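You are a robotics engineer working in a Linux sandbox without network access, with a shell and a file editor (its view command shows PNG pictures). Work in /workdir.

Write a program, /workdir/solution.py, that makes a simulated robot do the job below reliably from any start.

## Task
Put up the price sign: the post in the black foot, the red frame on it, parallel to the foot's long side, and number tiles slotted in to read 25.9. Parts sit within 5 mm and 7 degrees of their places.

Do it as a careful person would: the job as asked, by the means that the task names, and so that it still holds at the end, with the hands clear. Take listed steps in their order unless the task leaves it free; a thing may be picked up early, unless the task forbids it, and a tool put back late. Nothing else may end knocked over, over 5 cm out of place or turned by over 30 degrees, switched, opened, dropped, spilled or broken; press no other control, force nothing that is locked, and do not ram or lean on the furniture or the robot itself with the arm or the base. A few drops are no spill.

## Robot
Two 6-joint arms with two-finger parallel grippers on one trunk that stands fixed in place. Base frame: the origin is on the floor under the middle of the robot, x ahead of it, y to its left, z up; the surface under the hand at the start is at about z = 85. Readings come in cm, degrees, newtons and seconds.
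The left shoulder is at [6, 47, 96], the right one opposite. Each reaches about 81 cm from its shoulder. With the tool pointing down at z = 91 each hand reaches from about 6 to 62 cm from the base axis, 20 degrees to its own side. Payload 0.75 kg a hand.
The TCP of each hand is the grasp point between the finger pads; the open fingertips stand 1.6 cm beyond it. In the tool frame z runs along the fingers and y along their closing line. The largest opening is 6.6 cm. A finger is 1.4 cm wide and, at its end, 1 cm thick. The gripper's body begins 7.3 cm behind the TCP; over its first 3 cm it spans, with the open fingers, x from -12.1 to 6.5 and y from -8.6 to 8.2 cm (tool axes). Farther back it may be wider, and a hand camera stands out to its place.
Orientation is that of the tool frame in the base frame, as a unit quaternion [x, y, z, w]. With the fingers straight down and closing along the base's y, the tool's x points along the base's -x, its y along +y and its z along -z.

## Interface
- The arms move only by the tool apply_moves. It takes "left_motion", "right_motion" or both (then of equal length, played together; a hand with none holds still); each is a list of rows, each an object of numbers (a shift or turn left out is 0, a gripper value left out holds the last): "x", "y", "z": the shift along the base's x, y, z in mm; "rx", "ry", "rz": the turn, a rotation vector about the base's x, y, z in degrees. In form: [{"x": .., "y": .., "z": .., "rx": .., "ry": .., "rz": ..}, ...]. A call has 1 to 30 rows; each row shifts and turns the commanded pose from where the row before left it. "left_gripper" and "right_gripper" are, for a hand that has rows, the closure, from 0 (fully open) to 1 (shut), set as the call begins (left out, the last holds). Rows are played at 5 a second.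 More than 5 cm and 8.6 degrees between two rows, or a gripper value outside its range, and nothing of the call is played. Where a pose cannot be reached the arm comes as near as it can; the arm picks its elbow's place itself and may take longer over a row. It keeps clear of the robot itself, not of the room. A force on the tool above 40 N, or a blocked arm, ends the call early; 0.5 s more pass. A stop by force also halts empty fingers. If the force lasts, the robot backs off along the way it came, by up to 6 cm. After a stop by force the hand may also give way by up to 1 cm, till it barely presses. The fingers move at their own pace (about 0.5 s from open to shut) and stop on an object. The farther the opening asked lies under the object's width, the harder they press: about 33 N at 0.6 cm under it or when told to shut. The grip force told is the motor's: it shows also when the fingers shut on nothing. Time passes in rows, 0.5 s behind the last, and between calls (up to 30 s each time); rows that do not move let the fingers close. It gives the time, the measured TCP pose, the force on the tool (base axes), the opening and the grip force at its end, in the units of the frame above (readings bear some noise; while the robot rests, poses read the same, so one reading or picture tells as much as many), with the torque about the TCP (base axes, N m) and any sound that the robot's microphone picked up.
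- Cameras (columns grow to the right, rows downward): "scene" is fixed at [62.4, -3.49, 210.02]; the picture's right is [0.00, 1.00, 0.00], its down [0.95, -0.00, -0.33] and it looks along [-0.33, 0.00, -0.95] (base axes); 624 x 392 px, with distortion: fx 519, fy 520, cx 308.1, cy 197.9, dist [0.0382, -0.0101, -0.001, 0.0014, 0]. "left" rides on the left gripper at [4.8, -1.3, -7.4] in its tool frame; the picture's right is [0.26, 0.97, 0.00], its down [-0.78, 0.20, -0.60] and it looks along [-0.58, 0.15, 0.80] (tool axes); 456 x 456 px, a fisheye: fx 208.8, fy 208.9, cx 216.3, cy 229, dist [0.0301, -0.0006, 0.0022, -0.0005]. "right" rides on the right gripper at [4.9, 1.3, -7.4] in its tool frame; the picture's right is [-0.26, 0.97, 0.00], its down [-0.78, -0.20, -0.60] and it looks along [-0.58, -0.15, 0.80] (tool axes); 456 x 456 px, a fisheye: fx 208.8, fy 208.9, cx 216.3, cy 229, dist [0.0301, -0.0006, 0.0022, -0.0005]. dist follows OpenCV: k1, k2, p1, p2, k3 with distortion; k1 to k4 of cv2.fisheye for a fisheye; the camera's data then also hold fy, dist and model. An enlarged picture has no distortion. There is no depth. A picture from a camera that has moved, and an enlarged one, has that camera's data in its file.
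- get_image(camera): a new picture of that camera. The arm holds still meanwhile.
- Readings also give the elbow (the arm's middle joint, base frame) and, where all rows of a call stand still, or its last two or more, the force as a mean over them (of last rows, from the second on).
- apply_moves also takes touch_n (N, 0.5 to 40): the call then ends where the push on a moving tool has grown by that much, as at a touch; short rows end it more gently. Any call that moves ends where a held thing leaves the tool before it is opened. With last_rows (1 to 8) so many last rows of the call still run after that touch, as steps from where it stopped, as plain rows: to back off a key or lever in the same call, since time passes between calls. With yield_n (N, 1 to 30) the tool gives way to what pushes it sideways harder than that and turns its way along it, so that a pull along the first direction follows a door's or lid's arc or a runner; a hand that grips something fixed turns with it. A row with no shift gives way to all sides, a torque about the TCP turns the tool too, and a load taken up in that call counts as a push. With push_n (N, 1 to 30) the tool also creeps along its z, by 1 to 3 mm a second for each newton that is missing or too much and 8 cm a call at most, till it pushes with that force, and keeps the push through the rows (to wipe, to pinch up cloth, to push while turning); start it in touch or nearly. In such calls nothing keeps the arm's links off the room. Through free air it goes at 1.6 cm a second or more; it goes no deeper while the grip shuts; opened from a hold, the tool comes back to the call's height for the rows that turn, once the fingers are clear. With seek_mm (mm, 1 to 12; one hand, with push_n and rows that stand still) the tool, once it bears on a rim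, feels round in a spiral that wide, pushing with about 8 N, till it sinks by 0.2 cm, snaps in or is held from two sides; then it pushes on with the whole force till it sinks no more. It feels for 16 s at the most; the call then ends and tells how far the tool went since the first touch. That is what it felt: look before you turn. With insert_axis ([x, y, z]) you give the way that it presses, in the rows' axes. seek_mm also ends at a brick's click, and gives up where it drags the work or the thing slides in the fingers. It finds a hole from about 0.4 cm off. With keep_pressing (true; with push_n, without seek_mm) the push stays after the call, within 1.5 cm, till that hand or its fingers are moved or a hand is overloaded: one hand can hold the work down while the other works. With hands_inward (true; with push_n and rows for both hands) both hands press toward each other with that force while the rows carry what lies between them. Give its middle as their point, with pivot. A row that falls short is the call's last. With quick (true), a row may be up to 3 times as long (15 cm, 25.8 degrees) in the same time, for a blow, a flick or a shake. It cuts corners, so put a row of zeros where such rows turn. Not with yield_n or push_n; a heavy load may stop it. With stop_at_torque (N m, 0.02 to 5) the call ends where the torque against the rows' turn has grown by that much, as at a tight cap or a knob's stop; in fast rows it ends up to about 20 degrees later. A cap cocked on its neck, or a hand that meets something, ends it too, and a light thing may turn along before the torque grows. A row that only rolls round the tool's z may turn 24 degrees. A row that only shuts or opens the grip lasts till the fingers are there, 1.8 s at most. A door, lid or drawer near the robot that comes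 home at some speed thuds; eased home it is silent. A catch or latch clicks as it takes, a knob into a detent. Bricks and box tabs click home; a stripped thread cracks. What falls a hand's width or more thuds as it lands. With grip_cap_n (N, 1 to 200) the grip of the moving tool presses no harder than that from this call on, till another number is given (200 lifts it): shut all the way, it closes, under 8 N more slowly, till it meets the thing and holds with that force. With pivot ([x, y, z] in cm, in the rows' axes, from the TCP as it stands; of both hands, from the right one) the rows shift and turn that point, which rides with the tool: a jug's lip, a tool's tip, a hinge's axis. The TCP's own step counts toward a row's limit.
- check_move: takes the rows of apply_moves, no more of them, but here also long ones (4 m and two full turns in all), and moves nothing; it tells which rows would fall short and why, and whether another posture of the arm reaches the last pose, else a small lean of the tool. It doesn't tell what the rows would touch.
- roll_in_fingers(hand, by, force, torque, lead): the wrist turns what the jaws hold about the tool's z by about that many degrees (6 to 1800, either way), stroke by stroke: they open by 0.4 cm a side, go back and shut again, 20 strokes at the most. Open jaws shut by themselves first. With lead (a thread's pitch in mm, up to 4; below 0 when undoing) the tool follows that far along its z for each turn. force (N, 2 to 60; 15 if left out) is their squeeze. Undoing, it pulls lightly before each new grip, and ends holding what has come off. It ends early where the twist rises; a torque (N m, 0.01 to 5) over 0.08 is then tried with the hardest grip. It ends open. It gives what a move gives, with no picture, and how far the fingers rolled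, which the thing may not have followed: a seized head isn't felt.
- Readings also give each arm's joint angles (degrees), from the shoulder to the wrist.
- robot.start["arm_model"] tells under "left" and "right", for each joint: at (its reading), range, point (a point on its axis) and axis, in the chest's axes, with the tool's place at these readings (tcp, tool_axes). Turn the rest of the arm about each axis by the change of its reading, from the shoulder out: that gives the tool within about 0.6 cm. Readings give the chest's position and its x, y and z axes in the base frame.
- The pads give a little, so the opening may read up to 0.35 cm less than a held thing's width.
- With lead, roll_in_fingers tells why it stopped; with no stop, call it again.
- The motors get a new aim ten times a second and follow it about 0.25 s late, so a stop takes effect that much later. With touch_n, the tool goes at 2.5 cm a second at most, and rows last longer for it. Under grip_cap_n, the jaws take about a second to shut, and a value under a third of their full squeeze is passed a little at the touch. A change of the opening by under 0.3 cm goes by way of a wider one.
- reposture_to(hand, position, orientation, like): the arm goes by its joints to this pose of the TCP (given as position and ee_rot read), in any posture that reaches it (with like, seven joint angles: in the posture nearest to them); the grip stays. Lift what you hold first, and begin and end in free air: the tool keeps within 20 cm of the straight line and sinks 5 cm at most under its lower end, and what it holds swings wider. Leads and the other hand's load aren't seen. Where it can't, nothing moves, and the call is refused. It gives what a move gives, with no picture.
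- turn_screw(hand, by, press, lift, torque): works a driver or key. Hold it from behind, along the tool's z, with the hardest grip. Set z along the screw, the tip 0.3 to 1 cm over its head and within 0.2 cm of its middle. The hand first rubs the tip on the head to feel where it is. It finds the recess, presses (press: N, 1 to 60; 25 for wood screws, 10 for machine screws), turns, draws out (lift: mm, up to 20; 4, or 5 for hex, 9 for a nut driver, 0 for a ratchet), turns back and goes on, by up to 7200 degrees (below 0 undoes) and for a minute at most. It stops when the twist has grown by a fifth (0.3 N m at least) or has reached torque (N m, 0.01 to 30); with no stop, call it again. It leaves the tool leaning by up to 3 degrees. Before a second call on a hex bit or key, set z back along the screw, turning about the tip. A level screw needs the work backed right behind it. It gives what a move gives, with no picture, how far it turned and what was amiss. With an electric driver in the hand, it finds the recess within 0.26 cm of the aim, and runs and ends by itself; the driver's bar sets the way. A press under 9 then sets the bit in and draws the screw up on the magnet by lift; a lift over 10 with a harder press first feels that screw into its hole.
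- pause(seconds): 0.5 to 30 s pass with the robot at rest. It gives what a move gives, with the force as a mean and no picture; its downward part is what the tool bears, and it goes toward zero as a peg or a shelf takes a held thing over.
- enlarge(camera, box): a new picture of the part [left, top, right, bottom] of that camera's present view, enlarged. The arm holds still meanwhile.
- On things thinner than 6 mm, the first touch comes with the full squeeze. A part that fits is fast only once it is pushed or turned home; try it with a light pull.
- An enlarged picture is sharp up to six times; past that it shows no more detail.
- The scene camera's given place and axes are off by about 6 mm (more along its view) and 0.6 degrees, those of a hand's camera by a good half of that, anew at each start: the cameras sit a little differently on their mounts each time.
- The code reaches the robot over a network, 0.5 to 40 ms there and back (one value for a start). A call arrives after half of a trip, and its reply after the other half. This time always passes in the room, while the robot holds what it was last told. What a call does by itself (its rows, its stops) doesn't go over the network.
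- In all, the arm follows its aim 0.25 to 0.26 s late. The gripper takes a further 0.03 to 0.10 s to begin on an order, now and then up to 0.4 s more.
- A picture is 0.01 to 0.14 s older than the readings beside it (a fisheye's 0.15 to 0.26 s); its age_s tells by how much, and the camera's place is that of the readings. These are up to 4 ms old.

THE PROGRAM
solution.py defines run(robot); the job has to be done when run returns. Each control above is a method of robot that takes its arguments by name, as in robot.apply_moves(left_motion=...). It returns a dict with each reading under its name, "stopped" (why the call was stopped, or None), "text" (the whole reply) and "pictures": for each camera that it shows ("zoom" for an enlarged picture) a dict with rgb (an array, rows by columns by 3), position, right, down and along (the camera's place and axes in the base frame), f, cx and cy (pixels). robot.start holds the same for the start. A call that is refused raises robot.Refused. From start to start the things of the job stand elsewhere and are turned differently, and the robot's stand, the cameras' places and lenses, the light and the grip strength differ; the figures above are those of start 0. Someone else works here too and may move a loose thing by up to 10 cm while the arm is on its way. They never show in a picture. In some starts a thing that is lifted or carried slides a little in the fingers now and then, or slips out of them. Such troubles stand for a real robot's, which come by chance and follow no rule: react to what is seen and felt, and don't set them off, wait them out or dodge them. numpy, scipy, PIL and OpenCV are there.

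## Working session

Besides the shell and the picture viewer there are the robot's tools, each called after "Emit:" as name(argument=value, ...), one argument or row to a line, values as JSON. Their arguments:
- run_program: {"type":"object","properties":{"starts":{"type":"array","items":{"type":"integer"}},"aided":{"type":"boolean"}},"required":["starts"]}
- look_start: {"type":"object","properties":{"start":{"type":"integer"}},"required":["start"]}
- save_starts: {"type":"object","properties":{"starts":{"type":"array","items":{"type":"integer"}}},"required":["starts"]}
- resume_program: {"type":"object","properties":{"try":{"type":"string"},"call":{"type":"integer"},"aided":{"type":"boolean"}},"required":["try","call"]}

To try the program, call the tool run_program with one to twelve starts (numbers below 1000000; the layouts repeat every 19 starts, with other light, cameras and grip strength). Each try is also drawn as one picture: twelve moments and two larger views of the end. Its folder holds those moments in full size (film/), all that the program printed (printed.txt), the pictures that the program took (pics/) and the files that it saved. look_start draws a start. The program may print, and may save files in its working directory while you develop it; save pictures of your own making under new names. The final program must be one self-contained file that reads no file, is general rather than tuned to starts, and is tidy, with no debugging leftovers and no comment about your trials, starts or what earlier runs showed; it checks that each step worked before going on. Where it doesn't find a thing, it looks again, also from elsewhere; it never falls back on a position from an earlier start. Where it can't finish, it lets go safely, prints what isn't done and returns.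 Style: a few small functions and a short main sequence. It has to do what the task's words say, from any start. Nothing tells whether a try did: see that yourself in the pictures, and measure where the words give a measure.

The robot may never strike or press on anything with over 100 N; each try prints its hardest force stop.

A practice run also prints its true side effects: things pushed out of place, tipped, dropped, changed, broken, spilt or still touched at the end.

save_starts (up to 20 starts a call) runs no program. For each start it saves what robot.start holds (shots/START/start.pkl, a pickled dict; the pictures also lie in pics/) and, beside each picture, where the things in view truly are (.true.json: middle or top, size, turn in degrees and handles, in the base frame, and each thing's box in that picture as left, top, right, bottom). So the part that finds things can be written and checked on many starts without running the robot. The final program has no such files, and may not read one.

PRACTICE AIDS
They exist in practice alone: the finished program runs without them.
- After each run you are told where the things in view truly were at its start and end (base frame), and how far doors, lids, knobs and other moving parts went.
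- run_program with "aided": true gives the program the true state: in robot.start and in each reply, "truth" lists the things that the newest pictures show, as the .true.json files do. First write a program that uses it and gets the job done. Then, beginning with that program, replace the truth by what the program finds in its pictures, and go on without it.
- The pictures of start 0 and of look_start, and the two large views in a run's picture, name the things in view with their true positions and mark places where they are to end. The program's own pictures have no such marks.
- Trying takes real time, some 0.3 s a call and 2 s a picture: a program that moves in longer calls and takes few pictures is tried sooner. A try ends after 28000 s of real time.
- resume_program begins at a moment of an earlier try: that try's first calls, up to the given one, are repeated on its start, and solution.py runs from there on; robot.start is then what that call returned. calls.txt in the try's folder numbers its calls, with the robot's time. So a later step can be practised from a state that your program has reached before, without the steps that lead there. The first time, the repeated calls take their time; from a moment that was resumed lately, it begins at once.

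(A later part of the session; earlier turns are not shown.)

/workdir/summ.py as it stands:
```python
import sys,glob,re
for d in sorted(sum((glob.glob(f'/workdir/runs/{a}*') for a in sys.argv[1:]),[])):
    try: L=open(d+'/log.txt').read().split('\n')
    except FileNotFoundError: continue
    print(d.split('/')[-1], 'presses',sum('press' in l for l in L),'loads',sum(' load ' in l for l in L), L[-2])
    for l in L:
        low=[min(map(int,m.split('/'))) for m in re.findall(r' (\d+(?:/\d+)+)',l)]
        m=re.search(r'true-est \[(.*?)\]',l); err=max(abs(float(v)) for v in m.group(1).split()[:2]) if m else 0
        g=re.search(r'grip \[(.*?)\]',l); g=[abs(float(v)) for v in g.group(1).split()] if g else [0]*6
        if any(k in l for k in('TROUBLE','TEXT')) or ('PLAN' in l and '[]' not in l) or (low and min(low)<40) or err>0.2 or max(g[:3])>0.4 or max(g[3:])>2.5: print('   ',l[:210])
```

Emit:
run_program(
  starts=[116,117,118,119,120,121,122,123,124,125,126,127],
  aided=true,
)

```text
start 116: the program ran to its end; ended at 533 s after 270 calls; force stops 0; side effects: none; picture: runs/038_start116/film.png
truly, at the start (base frame, cm): sign foot middle [38.8, 0.5, 86.9], turned 86.0 degrees; sign post middle [36.9, -15.0, 91.1], turned -82.0 degrees; price frame middle [39.4, 22.1, 88.8], turned -47.0 degrees; number two tile middle [36.7, -33.2, 88.9], turned -82.0 degrees; number five tile middle [40.5, -20.1, 88.9], turned -82.0 degrees; number nine tile middle [42.2, -32.4, 88.9], turned -82.0 degrees; number eight tile middle [34.9, -20.9, 88.9], turned -82.0 degrees; number one tile middle [35.8, -27.1, 88.9], turned -82.0 degrees; number four tile middle [41.4, -26.3, 88.9], turned -82.0 degrees; tile holder middle [38.3, -24.7,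 86.2], turned -82.0 degrees; power switch middle [52.7, 25.5, 90.0], turned to 10.0 degrees (shut -10.0, open 10.0); clear key middle [57.5, 23.0, 89.9], slid to -0.0 (shut 0.0, open 0.3); print key middle [57.5, 28.0, 89.9], slid to -0.0 (shut 0.0, open 0.3); right-foot cream plush mule middle [67.0, -12.6, 88.8], turned -87.0 degrees; left bench drawer middle [42.2, -16.2, 69.1], slid to 0.0 (shut 0.0, open 38.0); left-foot cream plush mule middle [67.0, -24.9, 88.7], turned -93.0 degrees
truly, at the end (base frame, cm): sign foot middle [38.8, 0.5, 86.9], turned 86.0 degrees; sign post middle [38.8, 0.5, 91.7], turned -4.0 degrees; price frame middle [38.8, 0.5, 98.6], turned -94.0 degrees; number two tile middle [39.0, 3.7, 101.1], turned -94.0 degrees; number five tile middle [38.7, -0.6, 101.1], turned -94.0 degrees; number nine tile middle [38.3, -5.8, 101.1], turned -94.0 degrees; number one tile middle [35.7, -27.1, 88.9], turned -81.0 degrees; number four tile middle [41.2, -26.3, 88.9], turned -81.0 degrees; number eight tile middle [34.8, -21.0, 88.9], turned -82.0 degrees; tile holder middle [38.2, -24.7, 86.2], turned -81.0 degrees; power switch middle [52.7, 25.5, 90.0], turned to 10.0 degrees (shut -10.0, open 10.0)
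truly, parts that move: power switch turns from -10 (shut) to 10 (open) degrees: 10 at the start, 10 to 10 on the way, 10 at the end; clear key slides from 0 (shut) to 3 (open) mm: -0 at the start, -0 to -0 on the way, -0 at the end; print key slides from 0 (shut) to 3 (open) mm: -0 at the start, -0 to -0 on the way, -0 at the end; left bench drawer slides from 0 (shut) to 380 (open) mm: 0 at the start, 0 to 0 on the way, 0 at the end; printer lid turns from 0 (shut) to 105 (open) degrees: -0 at the start, -0 to -0 on the way, -0 at the end
Setback: the post is not seen in its place

start 117: the program ran to its end; ended at 478 s after 245 calls; force stops 0; side effects: none; picture: runs/038_start117/film.png
truly, at the start (base frame, cm): sign foot middle [35.0, -7.7, 86.9], turned -164.0 degrees; sign post middle [43.8, -26.6, 91.1], turned -101.0 degrees; price frame middle [39.9, 7.6, 88.8], turned 28.0 degrees; number two tile middle [37.5, -43.7, 88.9], turned -101.0 degrees; number five tile middle [45.4, -32.7, 88.9], turned -101.0 degrees; number nine tile middle [43.0, -44.8, 88.9], turned -101.0 degrees; number eight tile middle [40.0, -31.6, 88.9], turned -101.0 degrees; number one tile middle [38.7, -37.6, 88.9], turned -101.0 degrees; number four tile middle [44.2, -38.7, 88.9], turned -101.0 degrees; tile holder middle [41.9, -36.2, 86.2], turned -101.0 degrees; power switch middle [52.7, 10.5, 90.0], turned to 10.0 degrees (shut -10.0, open 10.0); clear key middle [57.5, 8.0, 89.9], slid to -0.0 (shut 0.0, open 0.3); print key middle [57.5, 13.0, 89.9], slid to -0.0 (shut 0.0, open 0.3); right-foot cream plush mule middle [67.0, -27.6, 88.8], turned -87.0 degrees; left-foot cream plush mule middle [67.0, -39.9, 88.7], turned -93.0 degrees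; price station middle [66.5, 1.5, 95.7], turned -90.0 degrees
truly, at the end (base frame, cm): sign foot middle [35.0, -7.7, 86.9], turned -164.0 degrees; sign post middle [35.0, -7.7, 91.7], turned 16.0 degrees; price frame middle [35.0, -7.7, 98.6], turned 16.0 degrees; number two tile middle [31.8, -8.6, 101.1], turned 16.0 degrees; number five tile middle [36.0, -7.4, 101.1], turned 16.0 degrees; number nine tile middle [40.9, -6.0, 101.1], turned 16.0 degrees; number one tile middle [38.7, -37.6, 88.9], turned -101.0 degrees; number four tile middle [44.2, -38.8, 88.9], turned -101.0 degrees; number eight tile middle [39.9, -31.6, 88.9], turned -101.0 degrees; tile holder middle [41.8, -36.2, 86.2], turned -101.0 degrees
truly, parts that move: power switch turns from -10 (shut) to 10 (open) degrees: 10 at the start, 10 to 10 on the way, 10 at the end; clear key slides from 0 (shut) to 3 (open) mm: -0 at the start, -0 to -0 on the way, -0 at the end; print key slides from 0 (shut) to 3 (open) mm: -0 at the start, -0 to -0 on the way, -0 at the end; left bench drawer slides from 0 (shut) to 380 (open) mm: 0 at the start, 0 to 0 on the way, 0 at the end; printer lid turns from 0 (shut) to 105 (open) degrees: -0 at the start, -0 to -0 on the way, -0 at the end; right bench drawer slides from 0 (shut) to 380 (open) mm: 0 at the start, 0 to 0 on the way, 0 at the end

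start 118: the program ran to its end; ended at 665 s after 318 calls; force stops 0; side effects: none; picture: runs/038_start118/film.png
truly, at the start (base frame, cm): sign foot middle [36.1, 0.0, 86.9], turned -17.0 degrees; sign post middle [30.7, -15.5, 91.1], turned -63.0 degrees; price frame middle [36.2, 19.2, 88.8], turned 19.0 degrees; number two tile middle [36.3, -32.8, 88.9], turned -63.0 degrees; number five tile middle [35.7, -19.3, 88.9], turned -63.0 degrees; number nine tile middle [41.3, -30.3, 88.9], turned -63.0 degrees; number eight tile middle [30.7, -21.8, 88.9], turned -63.0 degrees; number four tile middle [38.5, -24.8, 88.9], turned -63.0 degrees; number one tile middle [33.5, -27.3, 88.9], turned -63.0 degrees; tile holder middle [35.1, -24.3, 86.2], turned -63.0 degrees; power switch middle [52.7, 20.5, 90.0], turned to 10.0 degrees (shut -10.0, open 10.0); clear key middle [57.5, 18.0, 89.9], slid to -0.0 (shut 0.0, open 0.3); print key middle [57.5, 23.0, 89.9], slid to -0.0 (shut 0.0, open 0.3); price station middle [66.5, 11.5, 95.7], turned -90.0 degrees; left bench drawer middle [42.2, -21.2, 69.1], slid to 0.0 (shut 0.0, open 38.0); right-foot cream plush mule middle [67.0, -17.6, 88.8], turned -87.0 degrees
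truly, at the end (base frame, cm): sign foot middle [36.1, 6.4, 86.9], turned 47.0 degrees; sign post middle [36.1, 6.5, 91.7], turned 47.0 degrees; price frame middle [36.0, 6.5, 98.6], turned -133.0 degrees; number two tile middle [38.3, 8.8, 101.1], turned -133.0 degrees; number five tile middle [35.3, 5.7, 101.1], turned -133.0 degrees; number nine tile middle [31.8, 1.9, 101.1], turned -133.0 degrees; number one tile middle [33.4, -27.3, 88.9], turned -64.0 degrees; number four tile middle [38.4, -24.9, 88.9], turned -64.0 degrees; number eight tile middle [30.6, -21.8, 88.9], turned -64.0 degrees; tile holder middle [35.0, -24.3, 86.2], turned -64.0 degrees
truly, parts that move: power switch turns from -10 (shut) to 10 (open) degrees: 10 at the start, 10 to 10 on the way, 10 at the end; clear key slides from 0 (shut) to 3 (open) mm: -0 at the start, -0 to -0 on the way, -0 at the end; print key slides from 0 (shut) to 3 (open) mm: -0 at the start, -0 to -0 on the way, -0 at the end; left bench drawer slides from 0 (shut) to 380 (open) mm: 0 at the start, 0 to 0 on the way, 0 at the end; printer lid turns from 0 (shut) to 105 (open) degrees: -0 at the start, -0 to -0 on the way, -0 at the end; right bench drawer slides from 0 (shut) to 380 (open) mm: 0 at the start, 0 to 0 on the way, 0 at the end
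Setback: the foot is not where it was
Setback: the left arm stopped: stopped in row 17 (left hand): the held thing left the tool; the commanded pose is now the measured one

start 119: the program ran to its end; ended at 580 s after 266 calls; force stops 0; side effects: none; picture: runs/038_start119/film.png
truly, at the start (base frame, cm): sign foot middle [31.7, -2.5, 86.9], turned 173.0 degrees; sign post middle [38.5, -19.3, 91.1], turned -86.0 degrees; price frame middle [43.1, 3.1, 88.8], turned -91.0 degrees; number two tile middle [37.1, -37.5, 88.9], turned -86.0 degrees; number five tile middle [41.7, -24.7, 88.9], turned -86.0 degrees; number nine tile middle [42.6, -37.1, 88.9], turned -86.0 degrees; number eight tile middle [36.1, -25.1, 88.9], turned -86.0 degrees; number one tile middle [36.6, -31.3, 88.9], turned -86.0 degrees; number four tile middle [42.2, -30.9, 88.9], turned -86.0 degrees; tile holder middle [39.2, -29.1, 86.2], turned -86.0 degrees; power switch middle [52.7, 15.5, 90.0], turned to 10.0 degrees (shut -10.0, open 10.0); clear key middle [57.5, 13.0, 89.9], slid to -0.0 (shut 0.0, open 0.3); print key middle [57.5, 18.0, 89.9], slid to -0.0 (shut 0.0, open 0.3); right-foot cream plush mule middle [67.0, -22.6, 88.8], turned -87.0 degrees; left-foot cream plush mule middle [67.0, -35.0, 88.7], turned -93.0 degrees; left bench drawer middle [42.2, -26.2, 69.1], slid to 0.0 (shut 0.0, open 38.0)
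truly, at the end (base frame, cm): sign foot middle [31.7, -2.5, 86.9], turned 173.0 degrees; sign post middle [31.7, -2.5, 91.7], turned -7.0 degrees; price frame middle [31.7, -2.5, 98.6], turned 173.0 degrees; number two tile middle [34.9, -2.9, 101.1], turned 173.0 degrees; number five tile middle [30.5, -2.3, 101.1], turned 173.0 degrees; number nine tile middle [25.5, -1.7, 101.1], turned 173.0 degrees; number one tile middle [36.5, -31.3, 88.9], turned -85.0 degrees; number four tile middle [42.1, -30.9, 88.9], turned -85.0 degrees; number eight tile middle [36.0, -25.1, 88.9], turned -85.0 degrees; tile holder middle [39.1, -29.1, 86.2], turned -85.0 degrees
truly, parts that move: power switch turns from -10 (shut) to 10 (open) degrees: 10 at the start, 10 to 10 on the way, 10 at the end; clear key slides from 0 (shut) to 3 (open) mm: -0 at the start, -0 to -0 on the way, -0 at the end; print key slides from 0 (shut) to 3 (open) mm: -0 at the start, -0 to -0 on the way, -0 at the end; left bench drawer slides from 0 (shut) to 380 (open) mm: 0 at the start, 0 to 0 on the way, 0 at the end; printer lid turns from 0 (shut) to 105 (open) degrees: -0 at the start, -0 to -0 on the way, -0 at the end; right bench drawer slides from 0 (shut) to 380 (open) mm: 0 at the start, 0 to 0 on the way, 0 at the end

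start 120: the program ran to its end; ended at 619 s after 296 calls; force stops 0; side effects: none; picture: runs/038_start120/film.png
truly, at the start (base frame, cm): sign foot middle [38.5, 7.8, 86.9], turned 69.0 degrees; sign post middle [33.9, -8.9, 91.1], turned -57.0 degrees; price frame middle [36.8, 26.4, 88.8], turned 149.0 degrees; number two tile middle [41.4, -25.4, 88.9], turned -57.0 degrees; number five tile middle [39.3, -12.0, 88.9], turned -57.0 degrees; number nine tile middle [46.1, -22.4, 88.9], turned -57.0 degrees; number eight tile middle [34.6, -15.1, 88.9], turned -57.0 degrees; number one tile middle [38.0, -20.3, 88.9], turned -57.0 degrees; number four tile middle [42.7, -17.2, 88.9], turned -57.0 degrees; tile holder middle [39.2, -17.1, 86.2], turned -57.0 degrees; power switch middle [52.7, 30.5, 90.0], turned to 10.0 degrees (shut -10.0, open 10.0); clear key middle [57.5, 28.0, 89.9], slid to -0.0 (shut 0.0, open 0.3); print key middle [57.5, 33.0, 89.9], slid to -0.0 (shut 0.0, open 0.3); price station middle [66.5, 21.5, 95.7], turned -90.0 degrees; left bench drawer middle [42.2, -11.2, 69.1], slid to 0.0 (shut 0.0, open 38.0); right-foot cream plush mule middle [67.0, -7.6, 88.8], turned -87.0 degrees
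truly, at the end (base frame, cm): sign foot middle [30.8, 3.7, 86.9], turned 67.0 degrees; sign post middle [30.9, 3.7, 91.7], turned -23.0 degrees; price frame middle [30.8, 3.7, 98.6], turned -113.0 degrees; number two tile middle [32.1, 6.7, 101.1], turned -113.0 degrees; number five tile middle [30.3, 2.7, 101.1], turned -113.0 degrees; number nine tile middle [28.4, -2.1, 101.1], turned -113.0 degrees; number one tile middle [37.8, -20.4, 88.9], turned -57.0 degrees; power switch middle [52.7, 30.5, 90.0], turned to 10.0 degrees (shut -10.0, open 10.0); print key middle [57.5, 33.0, 89.9], slid to -0.0 (shut 0.0, open 0.3); number eight tile middle [34.4, -15.2, 88.9], turned -57.0 degrees; number four tile middle [42.5, -17.4, 88.9], turned -57.0 degrees; tile holder middle [39.0, -17.2, 86.2], turned -57.0 degrees; clear key middle [57.5, 28.0, 89.9], slid to -0.0 (shut 0.0, open 0.3)
truly, parts that move: power switch turns from -10 (shut) to 10 (open) degrees: 10 at the start, 10 to 10 on the way, 10 at the end; clear key slides from 0 (shut) to 3 (open) mm: -0 at the start, -0 to -0 on the way, -0 at the end; print key slides from 0 (shut) to 3 (open) mm: -0 at the start, -0 to -0 on the way, -0 at the end; left bench drawer slides from 0 (shut) to 380 (open) mm: 0 at the start, 0 to 0 on the way, 0 at the end; printer lid turns from 0 (shut) to 105 (open) degrees: -0 at the start, -0 to -0 on the way, -0 at the end

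start 121: the program ran to its end; ended at 754 s after 363 calls; force stops 0; side effects: none; picture: runs/038_start121/film.png
truly, at the start (base frame, cm): sign foot middle [31.6, 3.8, 86.9], turned -27.0 degrees; sign post middle [39.9, -17.6, 91.1], turned -97.0 degrees; price frame middle [44.6, -1.8, 88.8], turned -102.0 degrees; number two tile middle [34.9, -35.1, 88.9], turned -97.0 degrees; number five tile middle [42.0, -23.5, 88.9], turned -97.0 degrees; number nine tile middle [40.5, -35.8, 88.9], turned -97.0 degrees; power switch middle [52.7, 15.5, 90.0], turned to 10.0 degrees (shut -10.0, open 10.0); clear key middle [57.5, 13.0, 89.9], slid to -0.0 (shut 0.0, open 0.3); number eight tile middle [36.4, -22.8, 88.9], turned -97.0 degrees; print key middle [57.5, 18.0, 89.9], slid to -0.0 (shut 0.0, open 0.3); number one tile middle [35.7, -29.0, 88.9], turned -97.0 degrees; tile holder middle [38.7, -27.3, 86.2], turned -97.0 degrees; number four tile middle [41.2, -29.6, 88.9], turned -97.0 degrees; right bench drawer middle [42.2, -73.9, 69.1], slid to 0.0 (shut 0.0, open 38.0); price station middle [66.5, 6.5, 95.7], turned -90.0 degrees; right-foot black cat slipper middle [67.0, -78.5, 89.4], turned -88.0 degrees
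truly, at the end (base frame, cm): sign foot middle [31.3, -0.1, 86.9], turned -2.0 degrees; sign post middle [31.3, -0.1, 91.7], turned -2.0 degrees; price frame middle [31.3, -0.1, 98.6], turned 177.0 degrees; number two tile middle [34.6, -0.3, 101.1], turned 177.0 degrees; number five tile middle [30.2, -0.1, 101.1], turned 177.0 degrees; number nine tile middle [25.1, 0.2, 101.1], turned 177.0 degrees; number one tile middle [35.6, -29.0, 88.9], turned -97.0 degrees; number four tile middle [41.2, -29.6, 88.9], turned -97.0 degrees; number eight tile middle [36.4, -22.8, 88.9], turned -97.0 degrees; tile holder middle [38.6, -27.3, 86.2], turned -97.0 degrees
truly, parts that move: power switch turns from -10 (shut) to 10 (open) degrees: 10 at the start, 10 to 10 on the way, 10 at the end; clear key slides from 0 (shut) to 3 (open) mm: -0 at the start, -0 to -0 on the way, -0 at the end; print key slides from 0 (shut) to 3 (open) mm: -0 at the start, -0 to -0 on the way, -0 at the end; right bench drawer slides from 0 (shut) to 380 (open) mm: 0 at the start, 0 to 0 on the way, 0 at the end; left bench drawer slides from 0 (shut) to 380 (open) mm: 0 at the start, 0 to 0 on the way, 0 at the end; printer lid turns from 0 (shut) to 105 (open) degrees: -0 at the start, -0 to -0 on the way, -0 at the end
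Setback: the holder is not where it was
Setback: the holder is not where it was
Setback: the holder is not where it was
Setback: the holder has moved

start 122: the program ran to its end; ended at 649 s after 306 calls; force stops 0; side effects: none; picture: runs/038_start122/film.png
truly, at the start (base frame, cm): sign foot middle [45.5, 5.8, 86.9], turned 84.0 degrees; sign post middle [40.4, -9.2, 91.1], turned -87.0 degrees; price frame middle [49.4, 21.8, 88.8], turned 168.0 degrees; number two tile middle [38.4, -27.3, 88.9], turned -87.0 degrees; number five tile middle [43.4, -14.6, 88.9], turned -87.0 degrees; number nine tile middle [44.0, -27.0, 88.9], turned -87.0 degrees; number eight tile middle [37.8, -14.9, 88.9], turned -87.0 degrees; number one tile middle [38.1, -21.1, 88.9], turned -87.0 degrees; number four tile middle [43.7, -20.8, 88.9], turned -87.0 degrees; tile holder middle [40.8, -18.9, 86.2], turned -87.0 degrees; power switch middle [62.7, 30.5, 90.0], turned to 10.0 degrees (shut -10.0, open 10.0); clear key middle [67.5, 28.0, 89.9], slid to -0.0 (shut 0.0, open 0.3); print key middle [67.5, 33.0, 89.9], slid to -0.0 (shut 0.0, open 0.3)
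truly, at the end (base frame, cm): sign foot middle [41.2, 3.2, 86.9], turned 84.0 degrees; sign post middle [41.2, 3.2, 91.7], turned -6.0 degrees; price frame middle [41.1, 3.1, 98.6], turned -96.0 degrees; number two tile middle [41.5, 6.4, 101.1], turned -96.0 degrees; number five tile middle [41.0, 2.0, 101.1], turned -96.0 degrees; number nine tile middle [40.5, -3.1, 101.1], turned -96.0 degrees; number one tile middle [38.1, -21.1, 88.9], turned -87.0 degrees; number four tile middle [43.7, -20.8, 88.9], turned -87.0 degrees; number eight tile middle [37.8, -14.9, 88.9], turned -87.0 degrees; tile holder middle [40.8, -18.9, 86.2], turned -87.0 degrees
truly, parts that move: power switch turns from -10 (shut) to 10 (open) degrees: 10 at the start, 10 to 10 on the way, 10 at the end; clear key slides from 0 (shut) to 3 (open) mm: -0 at the start, -0 to -0 on the way, -0 at the end; print key slides from 0 (shut) to 3 (open) mm: -0 at the start, -0 to -0 on the way, -0 at the end; left bench drawer slides from 0 (shut) to 380 (open) mm: 0 at the start, 0 to 0 on the way, 0 at the end; printer lid turns from 0 (shut) to 105 (open) degrees: -0 at the start, -0 to -0 on the way, -0 at the end; right bench drawer slides from 0 (shut) to 380 (open) mm: 0 at the start, 0 to 0 on the way, 0 at the end

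start 123: the program ran to its end; ended at 615 s after 283 calls; force stops 0; side effects: none; picture: runs/038_start123/film.png
truly, at the start (base frame, cm): sign foot middle [31.6, 8.2, 86.9], turned -79.0 degrees; sign post middle [35.0, -10.7, 91.1], turned -68.0 degrees; price frame middle [44.5, 3.3, 88.8], turned -102.0 degrees; number two tile middle [39.3, -28.4, 88.9], turned -68.0 degrees; number five tile middle [39.7, -14.8, 88.9], turned -68.0 degrees; number nine tile middle [44.4, -26.3, 88.9], turned -68.0 degrees; number eight tile middle [34.6, -16.9, 88.9], turned -68.0 degrees; number one tile middle [36.9, -22.7, 88.9], turned -68.0 degrees; number four tile middle [42.1, -20.5, 88.9], turned -68.0 degrees; tile holder middle [38.7, -19.8, 86.2], turned -68.0 degrees; power switch middle [52.7, 30.5, 90.0], turned to 10.0 degrees (shut -10.0, open 10.0); clear key middle [57.5, 28.0, 89.9], slid to -0.0 (shut 0.0, open 0.3); print key middle [57.5, 33.0, 89.9], slid to -0.0 (shut 0.0, open 0.3); left bench drawer middle [42.2, -11.2, 69.1], slid to 0.0 (shut 0.0, open 38.0); left-foot cream plush mule middle [67.0, -20.0, 88.7], turned -93.0 degrees; right-foot cream plush mule middle [67.0, -7.6, 88.8], turned -87.0 degrees
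truly, at the end (base frame, cm): sign foot middle [31.7, 8.5, 86.9], turned -105.0 degrees; sign post middle [31.7, 8.4, 91.7], turned -15.0 degrees; price frame middle [31.7, 8.4, 98.6], turned -105.0 degrees; number two tile middle [32.5, 11.6, 101.1], turned -105.0 degrees; number five tile middle [31.3, 7.3, 101.1], turned -105.0 degrees; number nine tile middle [30.1, 2.4, 101.1], turned -104.0 degrees; number one tile middle [36.9, -22.7, 88.9], turned -68.0 degrees; number four tile middle [42.0, -20.6, 88.9], turned -68.0 degrees; number eight tile middle [34.5, -17.0, 88.9], turned -68.0 degrees; power switch middle [52.7, 30.5, 90.0], turned to 10.0 degrees (shut -10.0, open 10.0); tile holder middle [38.7, -19.8, 86.2], turned -68.0 degrees; print key middle [57.5, 33.0, 89.9], slid to -0.0 (shut 0.0, open 0.3)
truly, parts that move: power switch turns from -10 (shut) to 10 (open) degrees: 10 at the start, 10 to 10 on the way, 10 at the end; clear key slides from 0 (shut) to 3 (open) mm: -0 at the start, -0 to -0 on the way, -0 at the end; print key slides from 0 (shut) to 3 (open) mm: -0 at the start, -0 to -0 on the way, -0 at the end; left bench drawer slides from 0 (shut) to 380 (open) mm: 0 at the start, 0 to 0 on the way, 0 at the end; printer lid turns from 0 (shut) to 105 (open) degrees: -0 at the start, -0 to -0 on the way, -0 at the end; right bench drawer slides from 0 (shut) to 380 (open) mm: 0 at the start, 0 to 0 on the way, 0 at the end

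start 124: the program ran to its end; ended at 564 s after 279 calls; force stops 0; side effects: none; picture: runs/038_start124/film.png
truly, at the start (base frame, cm): sign foot middle [37.7, 1.8, 86.9], turned 145.0 degrees; sign post middle [33.2, -13.3, 91.1], turned -85.0 degrees; price frame middle [37.5, 21.2, 88.8], turned 4.0 degrees; number two tile middle [32.0, -31.5, 88.9], turned -85.0 degrees; number five tile middle [36.4, -18.7, 88.9], turned -85.0 degrees; number nine tile middle [37.5, -31.0, 88.9], turned -85.0 degrees; number eight tile middle [30.9, -19.2, 88.9], turned -85.0 degrees; number one tile middle [31.4, -25.3, 88.9], turned -85.0 degrees; number four tile middle [37.0, -24.9, 88.9], turned -85.0 degrees; power switch middle [52.7, 25.5, 90.0], turned to 10.0 degrees (shut -10.0, open 10.0); tile holder middle [34.0, -23.1, 86.2], turned -85.0 degrees; clear key middle [57.5, 23.0, 89.9], slid to -0.0 (shut 0.0, open 0.3); print key middle [57.5, 28.0, 89.9], slid to -0.0 (shut 0.0, open 0.3); price station middle [66.5, 16.5, 95.7], turned -90.0 degrees; left bench drawer middle [42.2, -16.2, 69.1], slid to 0.0 (shut 0.0, open 38.0)
truly, at the end (base frame, cm): sign foot middle [37.5, 2.2, 86.9], turned 79.0 degrees; sign post middle [37.5, 2.2, 91.7], turned -12.0 degrees; price frame middle [37.5, 2.2, 98.6], turned -102.0 degrees; number two tile middle [38.1, 5.4, 101.1], turned -102.0 degrees; number five tile middle [37.2, 1.1, 101.1], turned -102.0 degrees; number nine tile middle [36.2, -4.0, 101.1], turned -101.0 degrees; number one tile middle [31.3, -25.4, 88.9], turned -85.0 degrees; number four tile middle [36.9, -24.9, 88.9], turned -85.0 degrees; number eight tile middle [30.8, -19.2, 88.9], turned -85.0 degrees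; tile holder middle [33.9, -23.1, 86.2], turned -85.0 degrees; power switch middle [52.7, 25.5, 90.0], turned to 10.0 degrees (shut -10.0, open 10.0)
truly, parts that move: power switch turns from -10 (shut) to 10 (open) degrees: 10 at the start, 10 to 10 on the way, 10 at the end; clear key slides from 0 (shut) to 3 (open) mm: -0 at the start, -0 to -0 on the way, -0 at the end; print key slides from 0 (shut) to 3 (open) mm: -0 at the start, -0 to -0 on the way, -0 at the end; left bench drawer slides from 0 (shut) to 380 (open) mm: 0 at the start, 0 to 0 on the way, 0 at the end; printer lid turns from 0 (shut) to 105 (open) degrees: -0 at the start, -0 to -0 on the way, -0 at the end; right bench drawer slides from 0 (shut) to 380 (open) mm: 0 at the start, 0 to 0 on the way, 0 at the end

start 125: the program ran to its end; ended at 570 s after 278 calls; force stops 0; side effects: none; picture: runs/038_start125/film.png
truly, at the start (base frame, cm): sign foot middle [45.9, -7.1, 86.9], turned 97.0 degrees; sign post middle [51.8, -23.2, 91.1], turned -106.0 degrees; price frame middle [47.0, 13.7, 88.8], turned 149.0 degrees; number two tile middle [44.0, -39.7, 88.9], turned -106.0 degrees; number five tile middle [52.9, -29.4, 88.9], turned -106.0 degrees; number nine tile middle [49.4, -41.3, 88.9], turned -106.0 degrees; power switch middle [62.7, 15.5, 90.0], turned to 10.0 degrees (shut -10.0, open 10.0); number eight tile middle [47.5, -27.8, 88.9], turned -106.0 degrees; clear key middle [67.5, 13.0, 89.9], slid to -0.0 (shut 0.0, open 0.3); right bench drawer middle [52.2, -73.9, 69.1], slid to 0.0 (shut 0.0, open 38.0); print key middle [67.5, 18.0, 89.9], slid to -0.0 (shut 0.0, open 0.3)
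truly, at the end (base frame, cm): sign foot middle [45.9, -7.1, 86.9], turned 97.0 degrees; sign post middle [45.9, -7.1, 91.7], turned -83.0 degrees; price frame middle [45.9, -7.2, 98.6], turned -83.0 degrees; number two tile middle [45.5, -3.9, 101.1], turned -83.0 degrees; number five tile middle [46.0, -8.3, 101.1], turned -83.0 degrees; number nine tile middle [46.7, -13.3, 101.1], turned -83.0 degrees; number one tile middle [45.5, -33.7, 88.9], turned -106.0 degrees; number four tile middle [50.9, -35.3, 88.9], turned -106.0 degrees; number eight tile middle [47.3, -27.8, 88.9], turned -106.0 degrees; tile holder middle [48.8, -32.6, 86.2], turned -106.0 degrees
truly, parts that move: power switch turns from -10 (shut) to 10 (open) degrees: 10 at the start, 10 to 10 on the way, 10 at the end; clear key slides from 0 (shut) to 3 (open) mm: -0 at the start, -0 to -0 on the way, -0 at the end; right bench drawer slides from 0 (shut) to 380 (open) mm: 0 at the start, 0 to 0 on the way, 0 at the end; print key slides from 0 (shut) to 3 (open) mm: -0 at the start, -0 to -0 on the way, -0 at the end; left bench drawer slides from 0 (shut) to 380 (open) mm: 0 at the start, 0 to 0 on the way, 0 at the end; printer lid turns from 0 (shut) to 105 (open) degrees: -0 at the start, -0 to -0 on the way, -0 at the end

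start 126: the program ran to its end; ended at 635 s after 255 calls; force stops 0; side effects: sign frame on the floor; picture: runs/038_start126/film.png
truly, at the start (base frame, cm): sign foot middle [41.6, -8.3, 86.9], turned -101.0 degrees; sign post middle [54.0, -26.1, 91.1], turned -96.0 degrees; price frame middle [45.9, 6.0, 88.8], turned -179.0 degrees; number two tile middle [49.5, -43.8, 88.9], turned -96.0 degrees; number five tile middle [56.3, -32.0, 88.9], turned -96.0 degrees; number nine tile middle [55.1, -44.3, 88.9], turned -96.0 degrees; number eight tile middle [50.7, -31.4, 88.9], turned -96.0 degrees; number one tile middle [50.1, -37.6, 88.9], turned -96.0 degrees; tile holder middle [53.1, -35.9, 86.2], turned -96.0 degrees; number four tile middle [55.7, -38.1, 88.9], turned -96.0 degrees; power switch middle [62.7, 10.5, 90.0], turned to 10.0 degrees (shut -10.0, open 10.0); left bench drawer middle [52.2, -31.2, 69.1], slid to 0.0 (shut 0.0, open 38.0); right-foot cream plush mule middle [77.0, -27.6, 88.8], turned -87.0 degrees; clear key middle [67.5, 8.0, 89.9], slid to -0.0 (shut 0.0, open 0.3); print key middle [67.5, 13.0, 89.9], slid to -0.0 (shut 0.0, open 0.3); left-foot cream plush mule middle [77.0, -39.9, 88.7], turned -93.0 degrees
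truly, at the end (base frame, cm): sign foot middle [41.6, -8.3, 86.9], turned -101.0 degrees; sign post middle [41.6, -8.3, 91.7], turned -11.0 degrees; price frame middle [3.8, -52.3, 1.2], turned 68.0 degrees; number two tile middle [49.5, -43.8, 88.9], turned -95.0 degrees; number five tile middle [56.2, -32.0, 88.9], turned -96.0 degrees; number nine tile middle [55.0, -44.3, 88.9], turned -95.0 degrees; number one tile middle [50.1, -37.6, 88.9], turned -95.0 degrees; number eight tile middle [50.7, -31.4, 88.9], turned -95.0 degrees; number four tile middle [55.6, -38.1, 88.9], turned -95.0 degrees; tile holder middle [53.0, -35.9, 86.2], turned -95.0 degrees
truly, parts that move: power switch turns from -10 (shut) to 10 (open) degrees: 10 at the start, 10 to 10 on the way, 10 at the end; left bench drawer slides from 0 (shut) to 380 (open) mm: 0 at the start, 0 to 0 on the way, 0 at the end; clear key slides from 0 (shut) to 3 (open) mm: -0 at the start, -0 to -0 on the way, -0 at the end; print key slides from 0 (shut) to 3 (open) mm: -0 at the start, -0 to -0 on the way, -0 at the end; printer lid turns from 0 (shut) to 105 (open) degrees: -0 at the start, -0 to -0 on the way, -0 at the end
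Setback: the right arm stopped: stopped in row 8 (right hand): the held thing left the tool; the commanded pose is now the measured one
Setback: the frame is not found
Setback: the frame is not found
Setback: the frame is not found
Setback: the frame is not found
Setback: the frame is not found
Giving up: too many setbacks
Not done: the frame is not in its place
Not done: the tile 2 is not in its place
Not done: the tile 5 is not in its place
Not done: the tile 9 is not in its place

start 127: the program ran to its end; ended at 571 s after 277 calls; force stops 0; side effects: none; picture: runs/038_start127/film.png
truly, at the start (base frame, cm): sign foot middle [38.1, 4.7, 86.9], turned 170.0 degrees; sign post middle [35.8, -6.5, 91.1], turned -78.0 degrees; price frame middle [36.6, 22.1, 88.8], turned -45.0 degrees; number two tile middle [36.9, -24.6, 88.9], turned -78.0 degrees; number five tile middle [39.7, -11.3, 88.9], turned -78.0 degrees; number nine tile middle [42.4, -23.5, 88.9], turned -78.0 degrees; power switch middle [52.7, 30.5, 90.0], turned to 10.0 degrees (shut -10.0, open 10.0); clear key middle [57.5, 28.0, 89.9], slid to -0.0 (shut 0.0, open 0.3); print key middle [57.5, 33.0, 89.9], slid to -0.0 (shut 0.0, open 0.3); right-foot black cat slipper middle [67.0, -63.5, 89.4], turned -88.0 degrees; left-foot black cat slipper middle [67.0, -75.3, 89.4], turned -91.0 degrees; price station middle [66.5, 21.5, 95.7], turned -90.0 degrees; right bench drawer middle [42.2, -58.9, 69.1], slid to 0.0 (shut 0.0, open 38.0); number eight tile middle [34.3, -12.5, 88.9], turned -78.0 degrees; delivery tray middle [67.5, -81.5, 88.5], turned -90.0 degrees; right-foot pink corduroy mule middle [67.0, -87.3, 89.1], turned -89.0 degrees
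truly, at the end (base frame, cm): sign foot middle [34.1, 7.2, 86.9], turned -124.0 degrees; sign post middle [34.1, 7.2, 91.7], turned -35.0 degrees; price frame middle [34.1, 7.2, 98.6], turned -125.0 degrees; number two tile middle [36.0, 9.9, 101.1], turned -125.0 degrees; number five tile middle [33.5, 6.3, 101.1], turned -125.0 degrees; number nine tile middle [30.6, 2.1, 101.1], turned -125.0 degrees; number one tile middle [35.6, -18.6, 88.9], turned -78.0 degrees; power switch middle [52.7, 30.5, 90.0], turned to 10.0 degrees (shut -10.0, open 10.0); number four tile middle [41.0, -17.4, 88.9], turned -78.0 degrees; print key middle [57.5, 33.0, 89.9], slid to -0.0 (shut 0.0, open 0.3); number eight tile middle [34.2, -12.5, 88.9], turned -78.0 degrees; tile holder middle [37.9, -16.0, 86.2], turned -78.0 degrees
truly, parts that move: power switch turns from -10 (shut) to 10 (open) degrees: 10 at the start, 10 to 10 on the way, 10 at the end; clear key slides from 0 (shut) to 3 (open) mm: -0 at the start, -0 to -0 on the way, -0 at the end; print key slides from 0 (shut) to 3 (open) mm: -0 at the start, -0 to -0 on the way, -0 at the end; right bench drawer slides from 0 (shut) to 380 (open) mm: 0 at the start, 0 to 0 on the way, 0 at the end; left bench drawer slides from 0 (shut) to 380 (open) mm: 0 at the start, 0 to 0 on the way, 0 at the end; printer lid turns from 0 (shut) to 105 (open) degrees: -0 at the start, -0 to -0 on the way, -0 at the end
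```

```bash
cd /workdir && ls && python summ.py 038 2>&1 | head -120
```

```text
__pycache__
an1.py
an2.py
an3.py
an4.py
build.sh
cal_fing.py
cal_fing2.py
cal_frame.py
cal_rest.py
calib.py
collect.py
dev.py
devlib.py
explore1.py
explore2.py
explore3.py
explore4.py
explore5.py
explore6.py
feas.py
hooks.py
kin.py
layouts.py
lib0.py
mont.py
old
par.sh
pics
replay.py
runs
shots
solution.py
src
start0
summ.py
t10.py
t11.py
t12.py
t13.py
t14.py
t15.py
t16.py
t17.py
t18.py
t19.py
t2.py
t20.py
t21.py
t22.py
t23.py
t24.py
t25.py
t26.py
t27.py
t3.py
t4.py
t5.py
t6.py
t7.py
t8.py
t9.py
t_find.py
t_plan.py
t_plan2.py
test_glide.py
test_settle.py
tmp
038_start116 presses 5 loads 10 [270 533s] END cpu 86
    [78 144s] TROUBLE the post is not seen in its place
038_start117 presses 5 loads 10 [245 478s] END cpu 66
    [104 198s] s018 load frame off [ 0.13  0.07  0.21  0.24  0.88 -0.66] grip [ 0.87 -0.02  0.72 -0.66  1.47  1.42] 89/67/99/73 91/85/100/91 true-est [ 0.03 -0.01 -0.06] yaw -0 tilts 2 0
    [180 352s] s027 load tile off [-0.14  0.18  1.43 -0.14  2.47 -0.06] grip [ 0.48  0.01  0.90 -0.53  0.93  0.17] 92/88/94/85 96/84/100/88 true-est [0.12 0.02 0.01] yaw -1 tilts 2 0
    [187 361s] s028 load tile off [ 0.20 -0.23  1.14 -0.45 -0.11 -0.16] grip [ 0.47 -0.00  0.98 -0.47  1.14  0.34] 90/92/91/78 95/89/99/92 true-est [0.11 0.05 0.01] yaw 0 tilts 1 0
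038_start118 presses 5 loads 10 [318 664s] END cpu 128
    [34 60s] PLAN 0 [('foot', [-3.0, -2.0], 13)] 2s
    [39 71s] s010 look right foot [ 0.14  0.29  0.47  0.47 -0.49 -0.53] 71/0
    [42 77s] TROUBLE the foot is not where it was
    [52 89s] PLAN 0 [('foot', [-4.0, 0.0], 65)] 8s
    [127 265s] TEXT stopped in row 17 (left hand): the held thing left the tool; the commanded pose is now the measured one ['stopped in row 17 (left hand): the held thing left the tool; the commanded pose is now t
    [127 265s] TROUBLE the left arm stopped: stopped in row 17 (left hand): the held thing left the tool; the commanded pose is now the measured one
    [139 287s] TROUBLE the foot is not where it was
    [139 287s]   seated frame False share 0.46 height 0.00 true-est [-8.78 -8.92 -9.90] yaw -18 tilts 0 0
    [206 434s] s038 load tile off [-0.38 -0.50  1.56 -0.13  3.57  1.14] grip [ 0.94  0.02  0.58 -0.06 -3.86  0.05] 96/91/4/85 75/83/99/91 true-est [ 0.08 -0.10 -0.10] yaw -0 tilts 4 0
    [215 450s] s039 load tile off [ 0.11 -0.16  1.02  0.15 -0.34  0.70] grip [ 0.96 -0.01  0.87 -0.66 -4.92  0.43] 95/82/91/87 86/86/100/90 true-est [-0.04 -0.07 -0.07] yaw -1 tilts 1 0
    [251 528s] s043 load tile off [ 0.10 -0.57  1.74 -0.20 -3.91  0.83] grip [ 0.11 -0.00  0.64 -0.91  1.09  0.00] 89/79/94/77 93/74/98/84 true-est [-0.11  0.06 -0.20] yaw -1 tilts 5 1
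    [258 537s] s044 load tile off [ 0.04  0.04  0.89  0.50 -0.33  0.15] grip [ 0.07 -0.00  0.71 -0.19  1.42  0.01] 88/83/96/70 84/59/94/89 true-est [-0.04  0.00 -0.06] yaw -0 tilts 2 1
038_start119 presses 5 loads 10 [266 580s] END cpu 102
    [26 47s] TROUBLE the frame is not where it was
    [57 107s] s013 load post off [-0.25 -0.43  2.97 -0.21  1.43  0.26] grip [-0.00 -0.01  0.06 -0.09 -0.34 -0.18] 84/100/31/100 90/87/84/94 true-est [ 0.05 -0.09 -0.17] yaw -0 tilts 2 0
    [106 198s] s019 load frame off [-0.10  0.15  0.92 -0.52 -0.05  0.38] grip [-0.20 -0.01 -0.20 -0.31  0.65 -0.08] 80/100/90/100 61/83/91/96 true-est [0.09 0.21 0.03] yaw -0 tilts 1 0
    [167 336s]   seated tile True share 0.99 height 0.00 true-est [ 0.02 -0.22 -0.02] yaw 1 tilts 1 0
038_start120 presses 5 loads 10 [296 619s] END cpu 108
    [34 68s] PLAN 0 [('foot', [-2.0, -3.0], 0)] 4s
    [57 112s] PLAN 0 [('foot', [-4.0, 0.0], 0)] 3s
038_start121 presses 5 loads 10 [363 754s] END cpu 159
    [34 64s] PLAN 0 [('foot', [0.0, -4.0], 26)] 3s
    [61 125s] s015 look right holder [-0.07 -0.84  0.26 -0.12 -0.11 -0.06] 52/12
    [64 132s] TROUBLE the holder is not where it was
    [78 160s] TROUBLE the holder is not where it was
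    [98 201s] TROUBLE the holder is not where it was
    [122 245s] TROUBLE the holder has moved
    [164 332s] s039 load post off [ 0.23 -0.04  3.15  0.17 -0.75 -0.60] grip [ 0.07 -0.00  0.21 -0.22 -0.66  0.04] 33/100/55/94 98/87/92/95 true-est [-0.14 -0.17 -0.15] yaw -0 tilts 1 0
    [340 704s] s059 load tile off [-0.14 -0.00  3.45  1.49 -0.56 -1.07] grip [-0.05  0.00 -0.01 -0.04  0.34  0.00] 87/67/88/50 77/89/89/93 true-est [ 0.07 -0.24 -0.10] yaw 0 tilts 2 0
038_start122 presses 7 loads 12 [306 649s] END cpu 118
    [34 73s] PLAN 180 [('foot', [-3.0, -2.0], 0)] 15s
    [78 186s] s017 load post off [-0.61  0.05  3.16  3.78  1.88  1.53] grip [ 0.56  0.01  0.25 -0.22 -3.78  0.17] 90/100/56/100 89/82/91/88 true-est [ 0.17  0.06 -0.25] yaw 0 tilts 4 0
    [87 200s] s018 load post off [-0.14  0.11  1.22  0.57 -0.12  0.28] grip [ 0.65  0.01  0.37 -0.12 -4.09  0.21] 91/100/58/100 79/89/91/96 true-est [ 0.04 -0.04 -0.22] yaw -0 tilts 1 0
    [127 290s] s022 load frame off [ 0.95 -0.39  2.82 -1.71 -2.87  0.42] grip [-0.16 -0.01 -0.79 -0.35 -2.19 -0.21] 96/55/58/88 83/68/99/74 true-est [ 0.24  0.05 -0.26] yaw -0 tilts 4 0
    [134 298s] s023 load frame off [-0.25 -0.09  0.88 -0.43  0.45  0.07] grip [-0.70 -0.01  0.20 -0.51 -2.46 -0.18] 99/70/73/59 75/66/94/70 true-est [ 0.34  0.00 -0.23] yaw -0 tilts 0 0
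    [149 326s] s024 load frame off [-0.05 -0.14  1.18 -0.09  0.04 -0.07] grip [-0.71 -0.01  0.15 -0.59 -2.71 -0.22] 98/74/58/57 88/65/96/72 true-est [ 0.23 -0.04 -0.33] yaw 0 tilts 1 0
    [161 346s] s025 load frame off [ 0.15  0.26  1.05  0.30 -0.30 -0.03] grip [-0.74  0.00  0.25 -0.20 -2.88 -0.12] 98/100/59/100 87/62/99/65 true-est [-0.02 -0.05 -0.20] yaw 0 tilts 1 0
    [196 422s] s029 load tile off [ 0.33  0.02  3.24 -3.17 -2.08  0.94] grip [ 0.20 -0.01  0.43 -0.31  1.32  0.36] 81/82/86/89 75/98/100/99 true-est [ 0.03 -0.09  0.03] yaw 0 tilts 4 0
    [304 636s]   seated tile True share 0.98 height 0.00 true-est [-0.21  0.05 -0.08] yaw 2 tilts 0 0
038_start123 presses 5 loads 10 [283 615s] END cpu 116
    [34 67s] PLAN 0 [('foot', [0.0, 0.0], -26)] 1s
038_start124 presses 5 loads 10 [279 564s] END cpu 87
    [34 62s] PLAN 180 [('foot', [0.0, 0.0], -65)] 3s
038_start125 presses 6 loads 10 [278 570s] END cpu 97
    [34 70s] PLAN 180 [('frame', [0.0, 0.0], 60)] 6s
038_start126 presses 2 loads 5 [255 635s] END cpu 251
    [97 196s] s017 load frame off [ 1.09 -0.18  1.42  0.68 -5.89  1.22] grip [ 1.69  0.00  0.47  0.86  7.09 -1.08] 85/100/96/0 61/33/42/20 true-est [ 0.16 -0.03 -0.15] yaw -0 tilts 11 0
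    [106 222s] s018 load frame off [ 0.19 -0.05  0.78 -0.73 -2.65 -0.76] grip [ 1.63  0.00  0.37  1.19  9.74 -0.43] 94/55/96/100 59/36/53/20 true-est [0.10 0.03 0.07] yaw 1 tilts 9 0
    [113 245s] s019 load frame off [ 0.26 -0.14  1.21  0.09 -1.08 -0.12] grip [ 1.47  0.01  0.14  1.21 10.38 -0.34] 88/35/93/96 57/34/52/22 true-est [ 0.08 -0.03 -0.16] yaw 1 tilts 9 0
    [118 276s] TEXT stopped in row 8 (right hand): the held thing left the tool; the commanded pose is now the measured one ['stopped in row 8 (right hand): the held thing left the tool; the commanded pose is now t
    [118 276s] TROUBLE the right arm stopped: stopped in row 8 (right hand): the held thing left the tool; the commanded pose is now the measured one
    [124 292s] TEXT None ['heard: thud']
    [131 305s] TROUBLE the foot is not where it was
    [131 305s]   seated frame False share 0.43 height 0.00 true-est [-50.31  28.87 -97.50] yaw -11 tilts 90 0
    [147 353s] TROUBLE the frame is not found
    [158 371s] TROUBLE the foot is not where it was
    [158 371s]   seated frame False share 0.36 height 0.00 true-est [-50.32  28.86 -97.50] yaw -11 tilts 90 0
    [174 426s] TROUBLE the frame is not found
    [185 446s] TROUBLE the foot is not where it was
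    [185 446s]   seated frame False share 0.33 height 0.00 true-est [-50.31  28.87 -97.50] yaw -11 tilts 90 0
    [201 500s] TROUBLE the frame is not found
    [212 516s] TROUBLE the foot is not where it was
    [212 516s]   seated frame False share 0.31 height 0.00 true-est [-50.32  28.86 -97.50] yaw -11 tilts 90 0
    [228 566s] TROUBLE the frame is not found
    [239 584s] TROUBLE the foot is not where it was
    [239 584s]   seated frame False share 0.38 height 0.00 true-est [-50.32  28.86 -97.50] yaw -11 tilts 90 0
    [255 635s] TROUBLE the frame is not found
    [255 635s] TROUBLE too many setbacks
038_start127 presses 5 loads 10 [277 571s] END cpu 102
    [37 69s] PLAN 0 [('foot', [-3.0, 2.0], 65)] 5s
    [46 88s] s012 look left foot [-0.07 -0.36  0.16  0.34 -1.19  0.01] 36/96
    [207 418s] s033 load tile off [-0.10  0.14  1.82  0.49  0.38 -1.24] grip [ 0.29  0.00  0.54  0.06 -1.38  0.61] 87/78/98/83 87/77/100/96 true-est [-0.02  0.02 -0.10] yaw -1 tilts 2 2
    [216 433s] s034 load tile off [ 0.13 -0.02  1.13 -0.10 -0.22  0.26] grip [ 0.30 -0.00  0.51 -0.21 -1.39  0.67] 87/90/97/84 90/86/100/93 true-est [-0.03  0.02 -0.12] yaw -0 tilts 3 2
```

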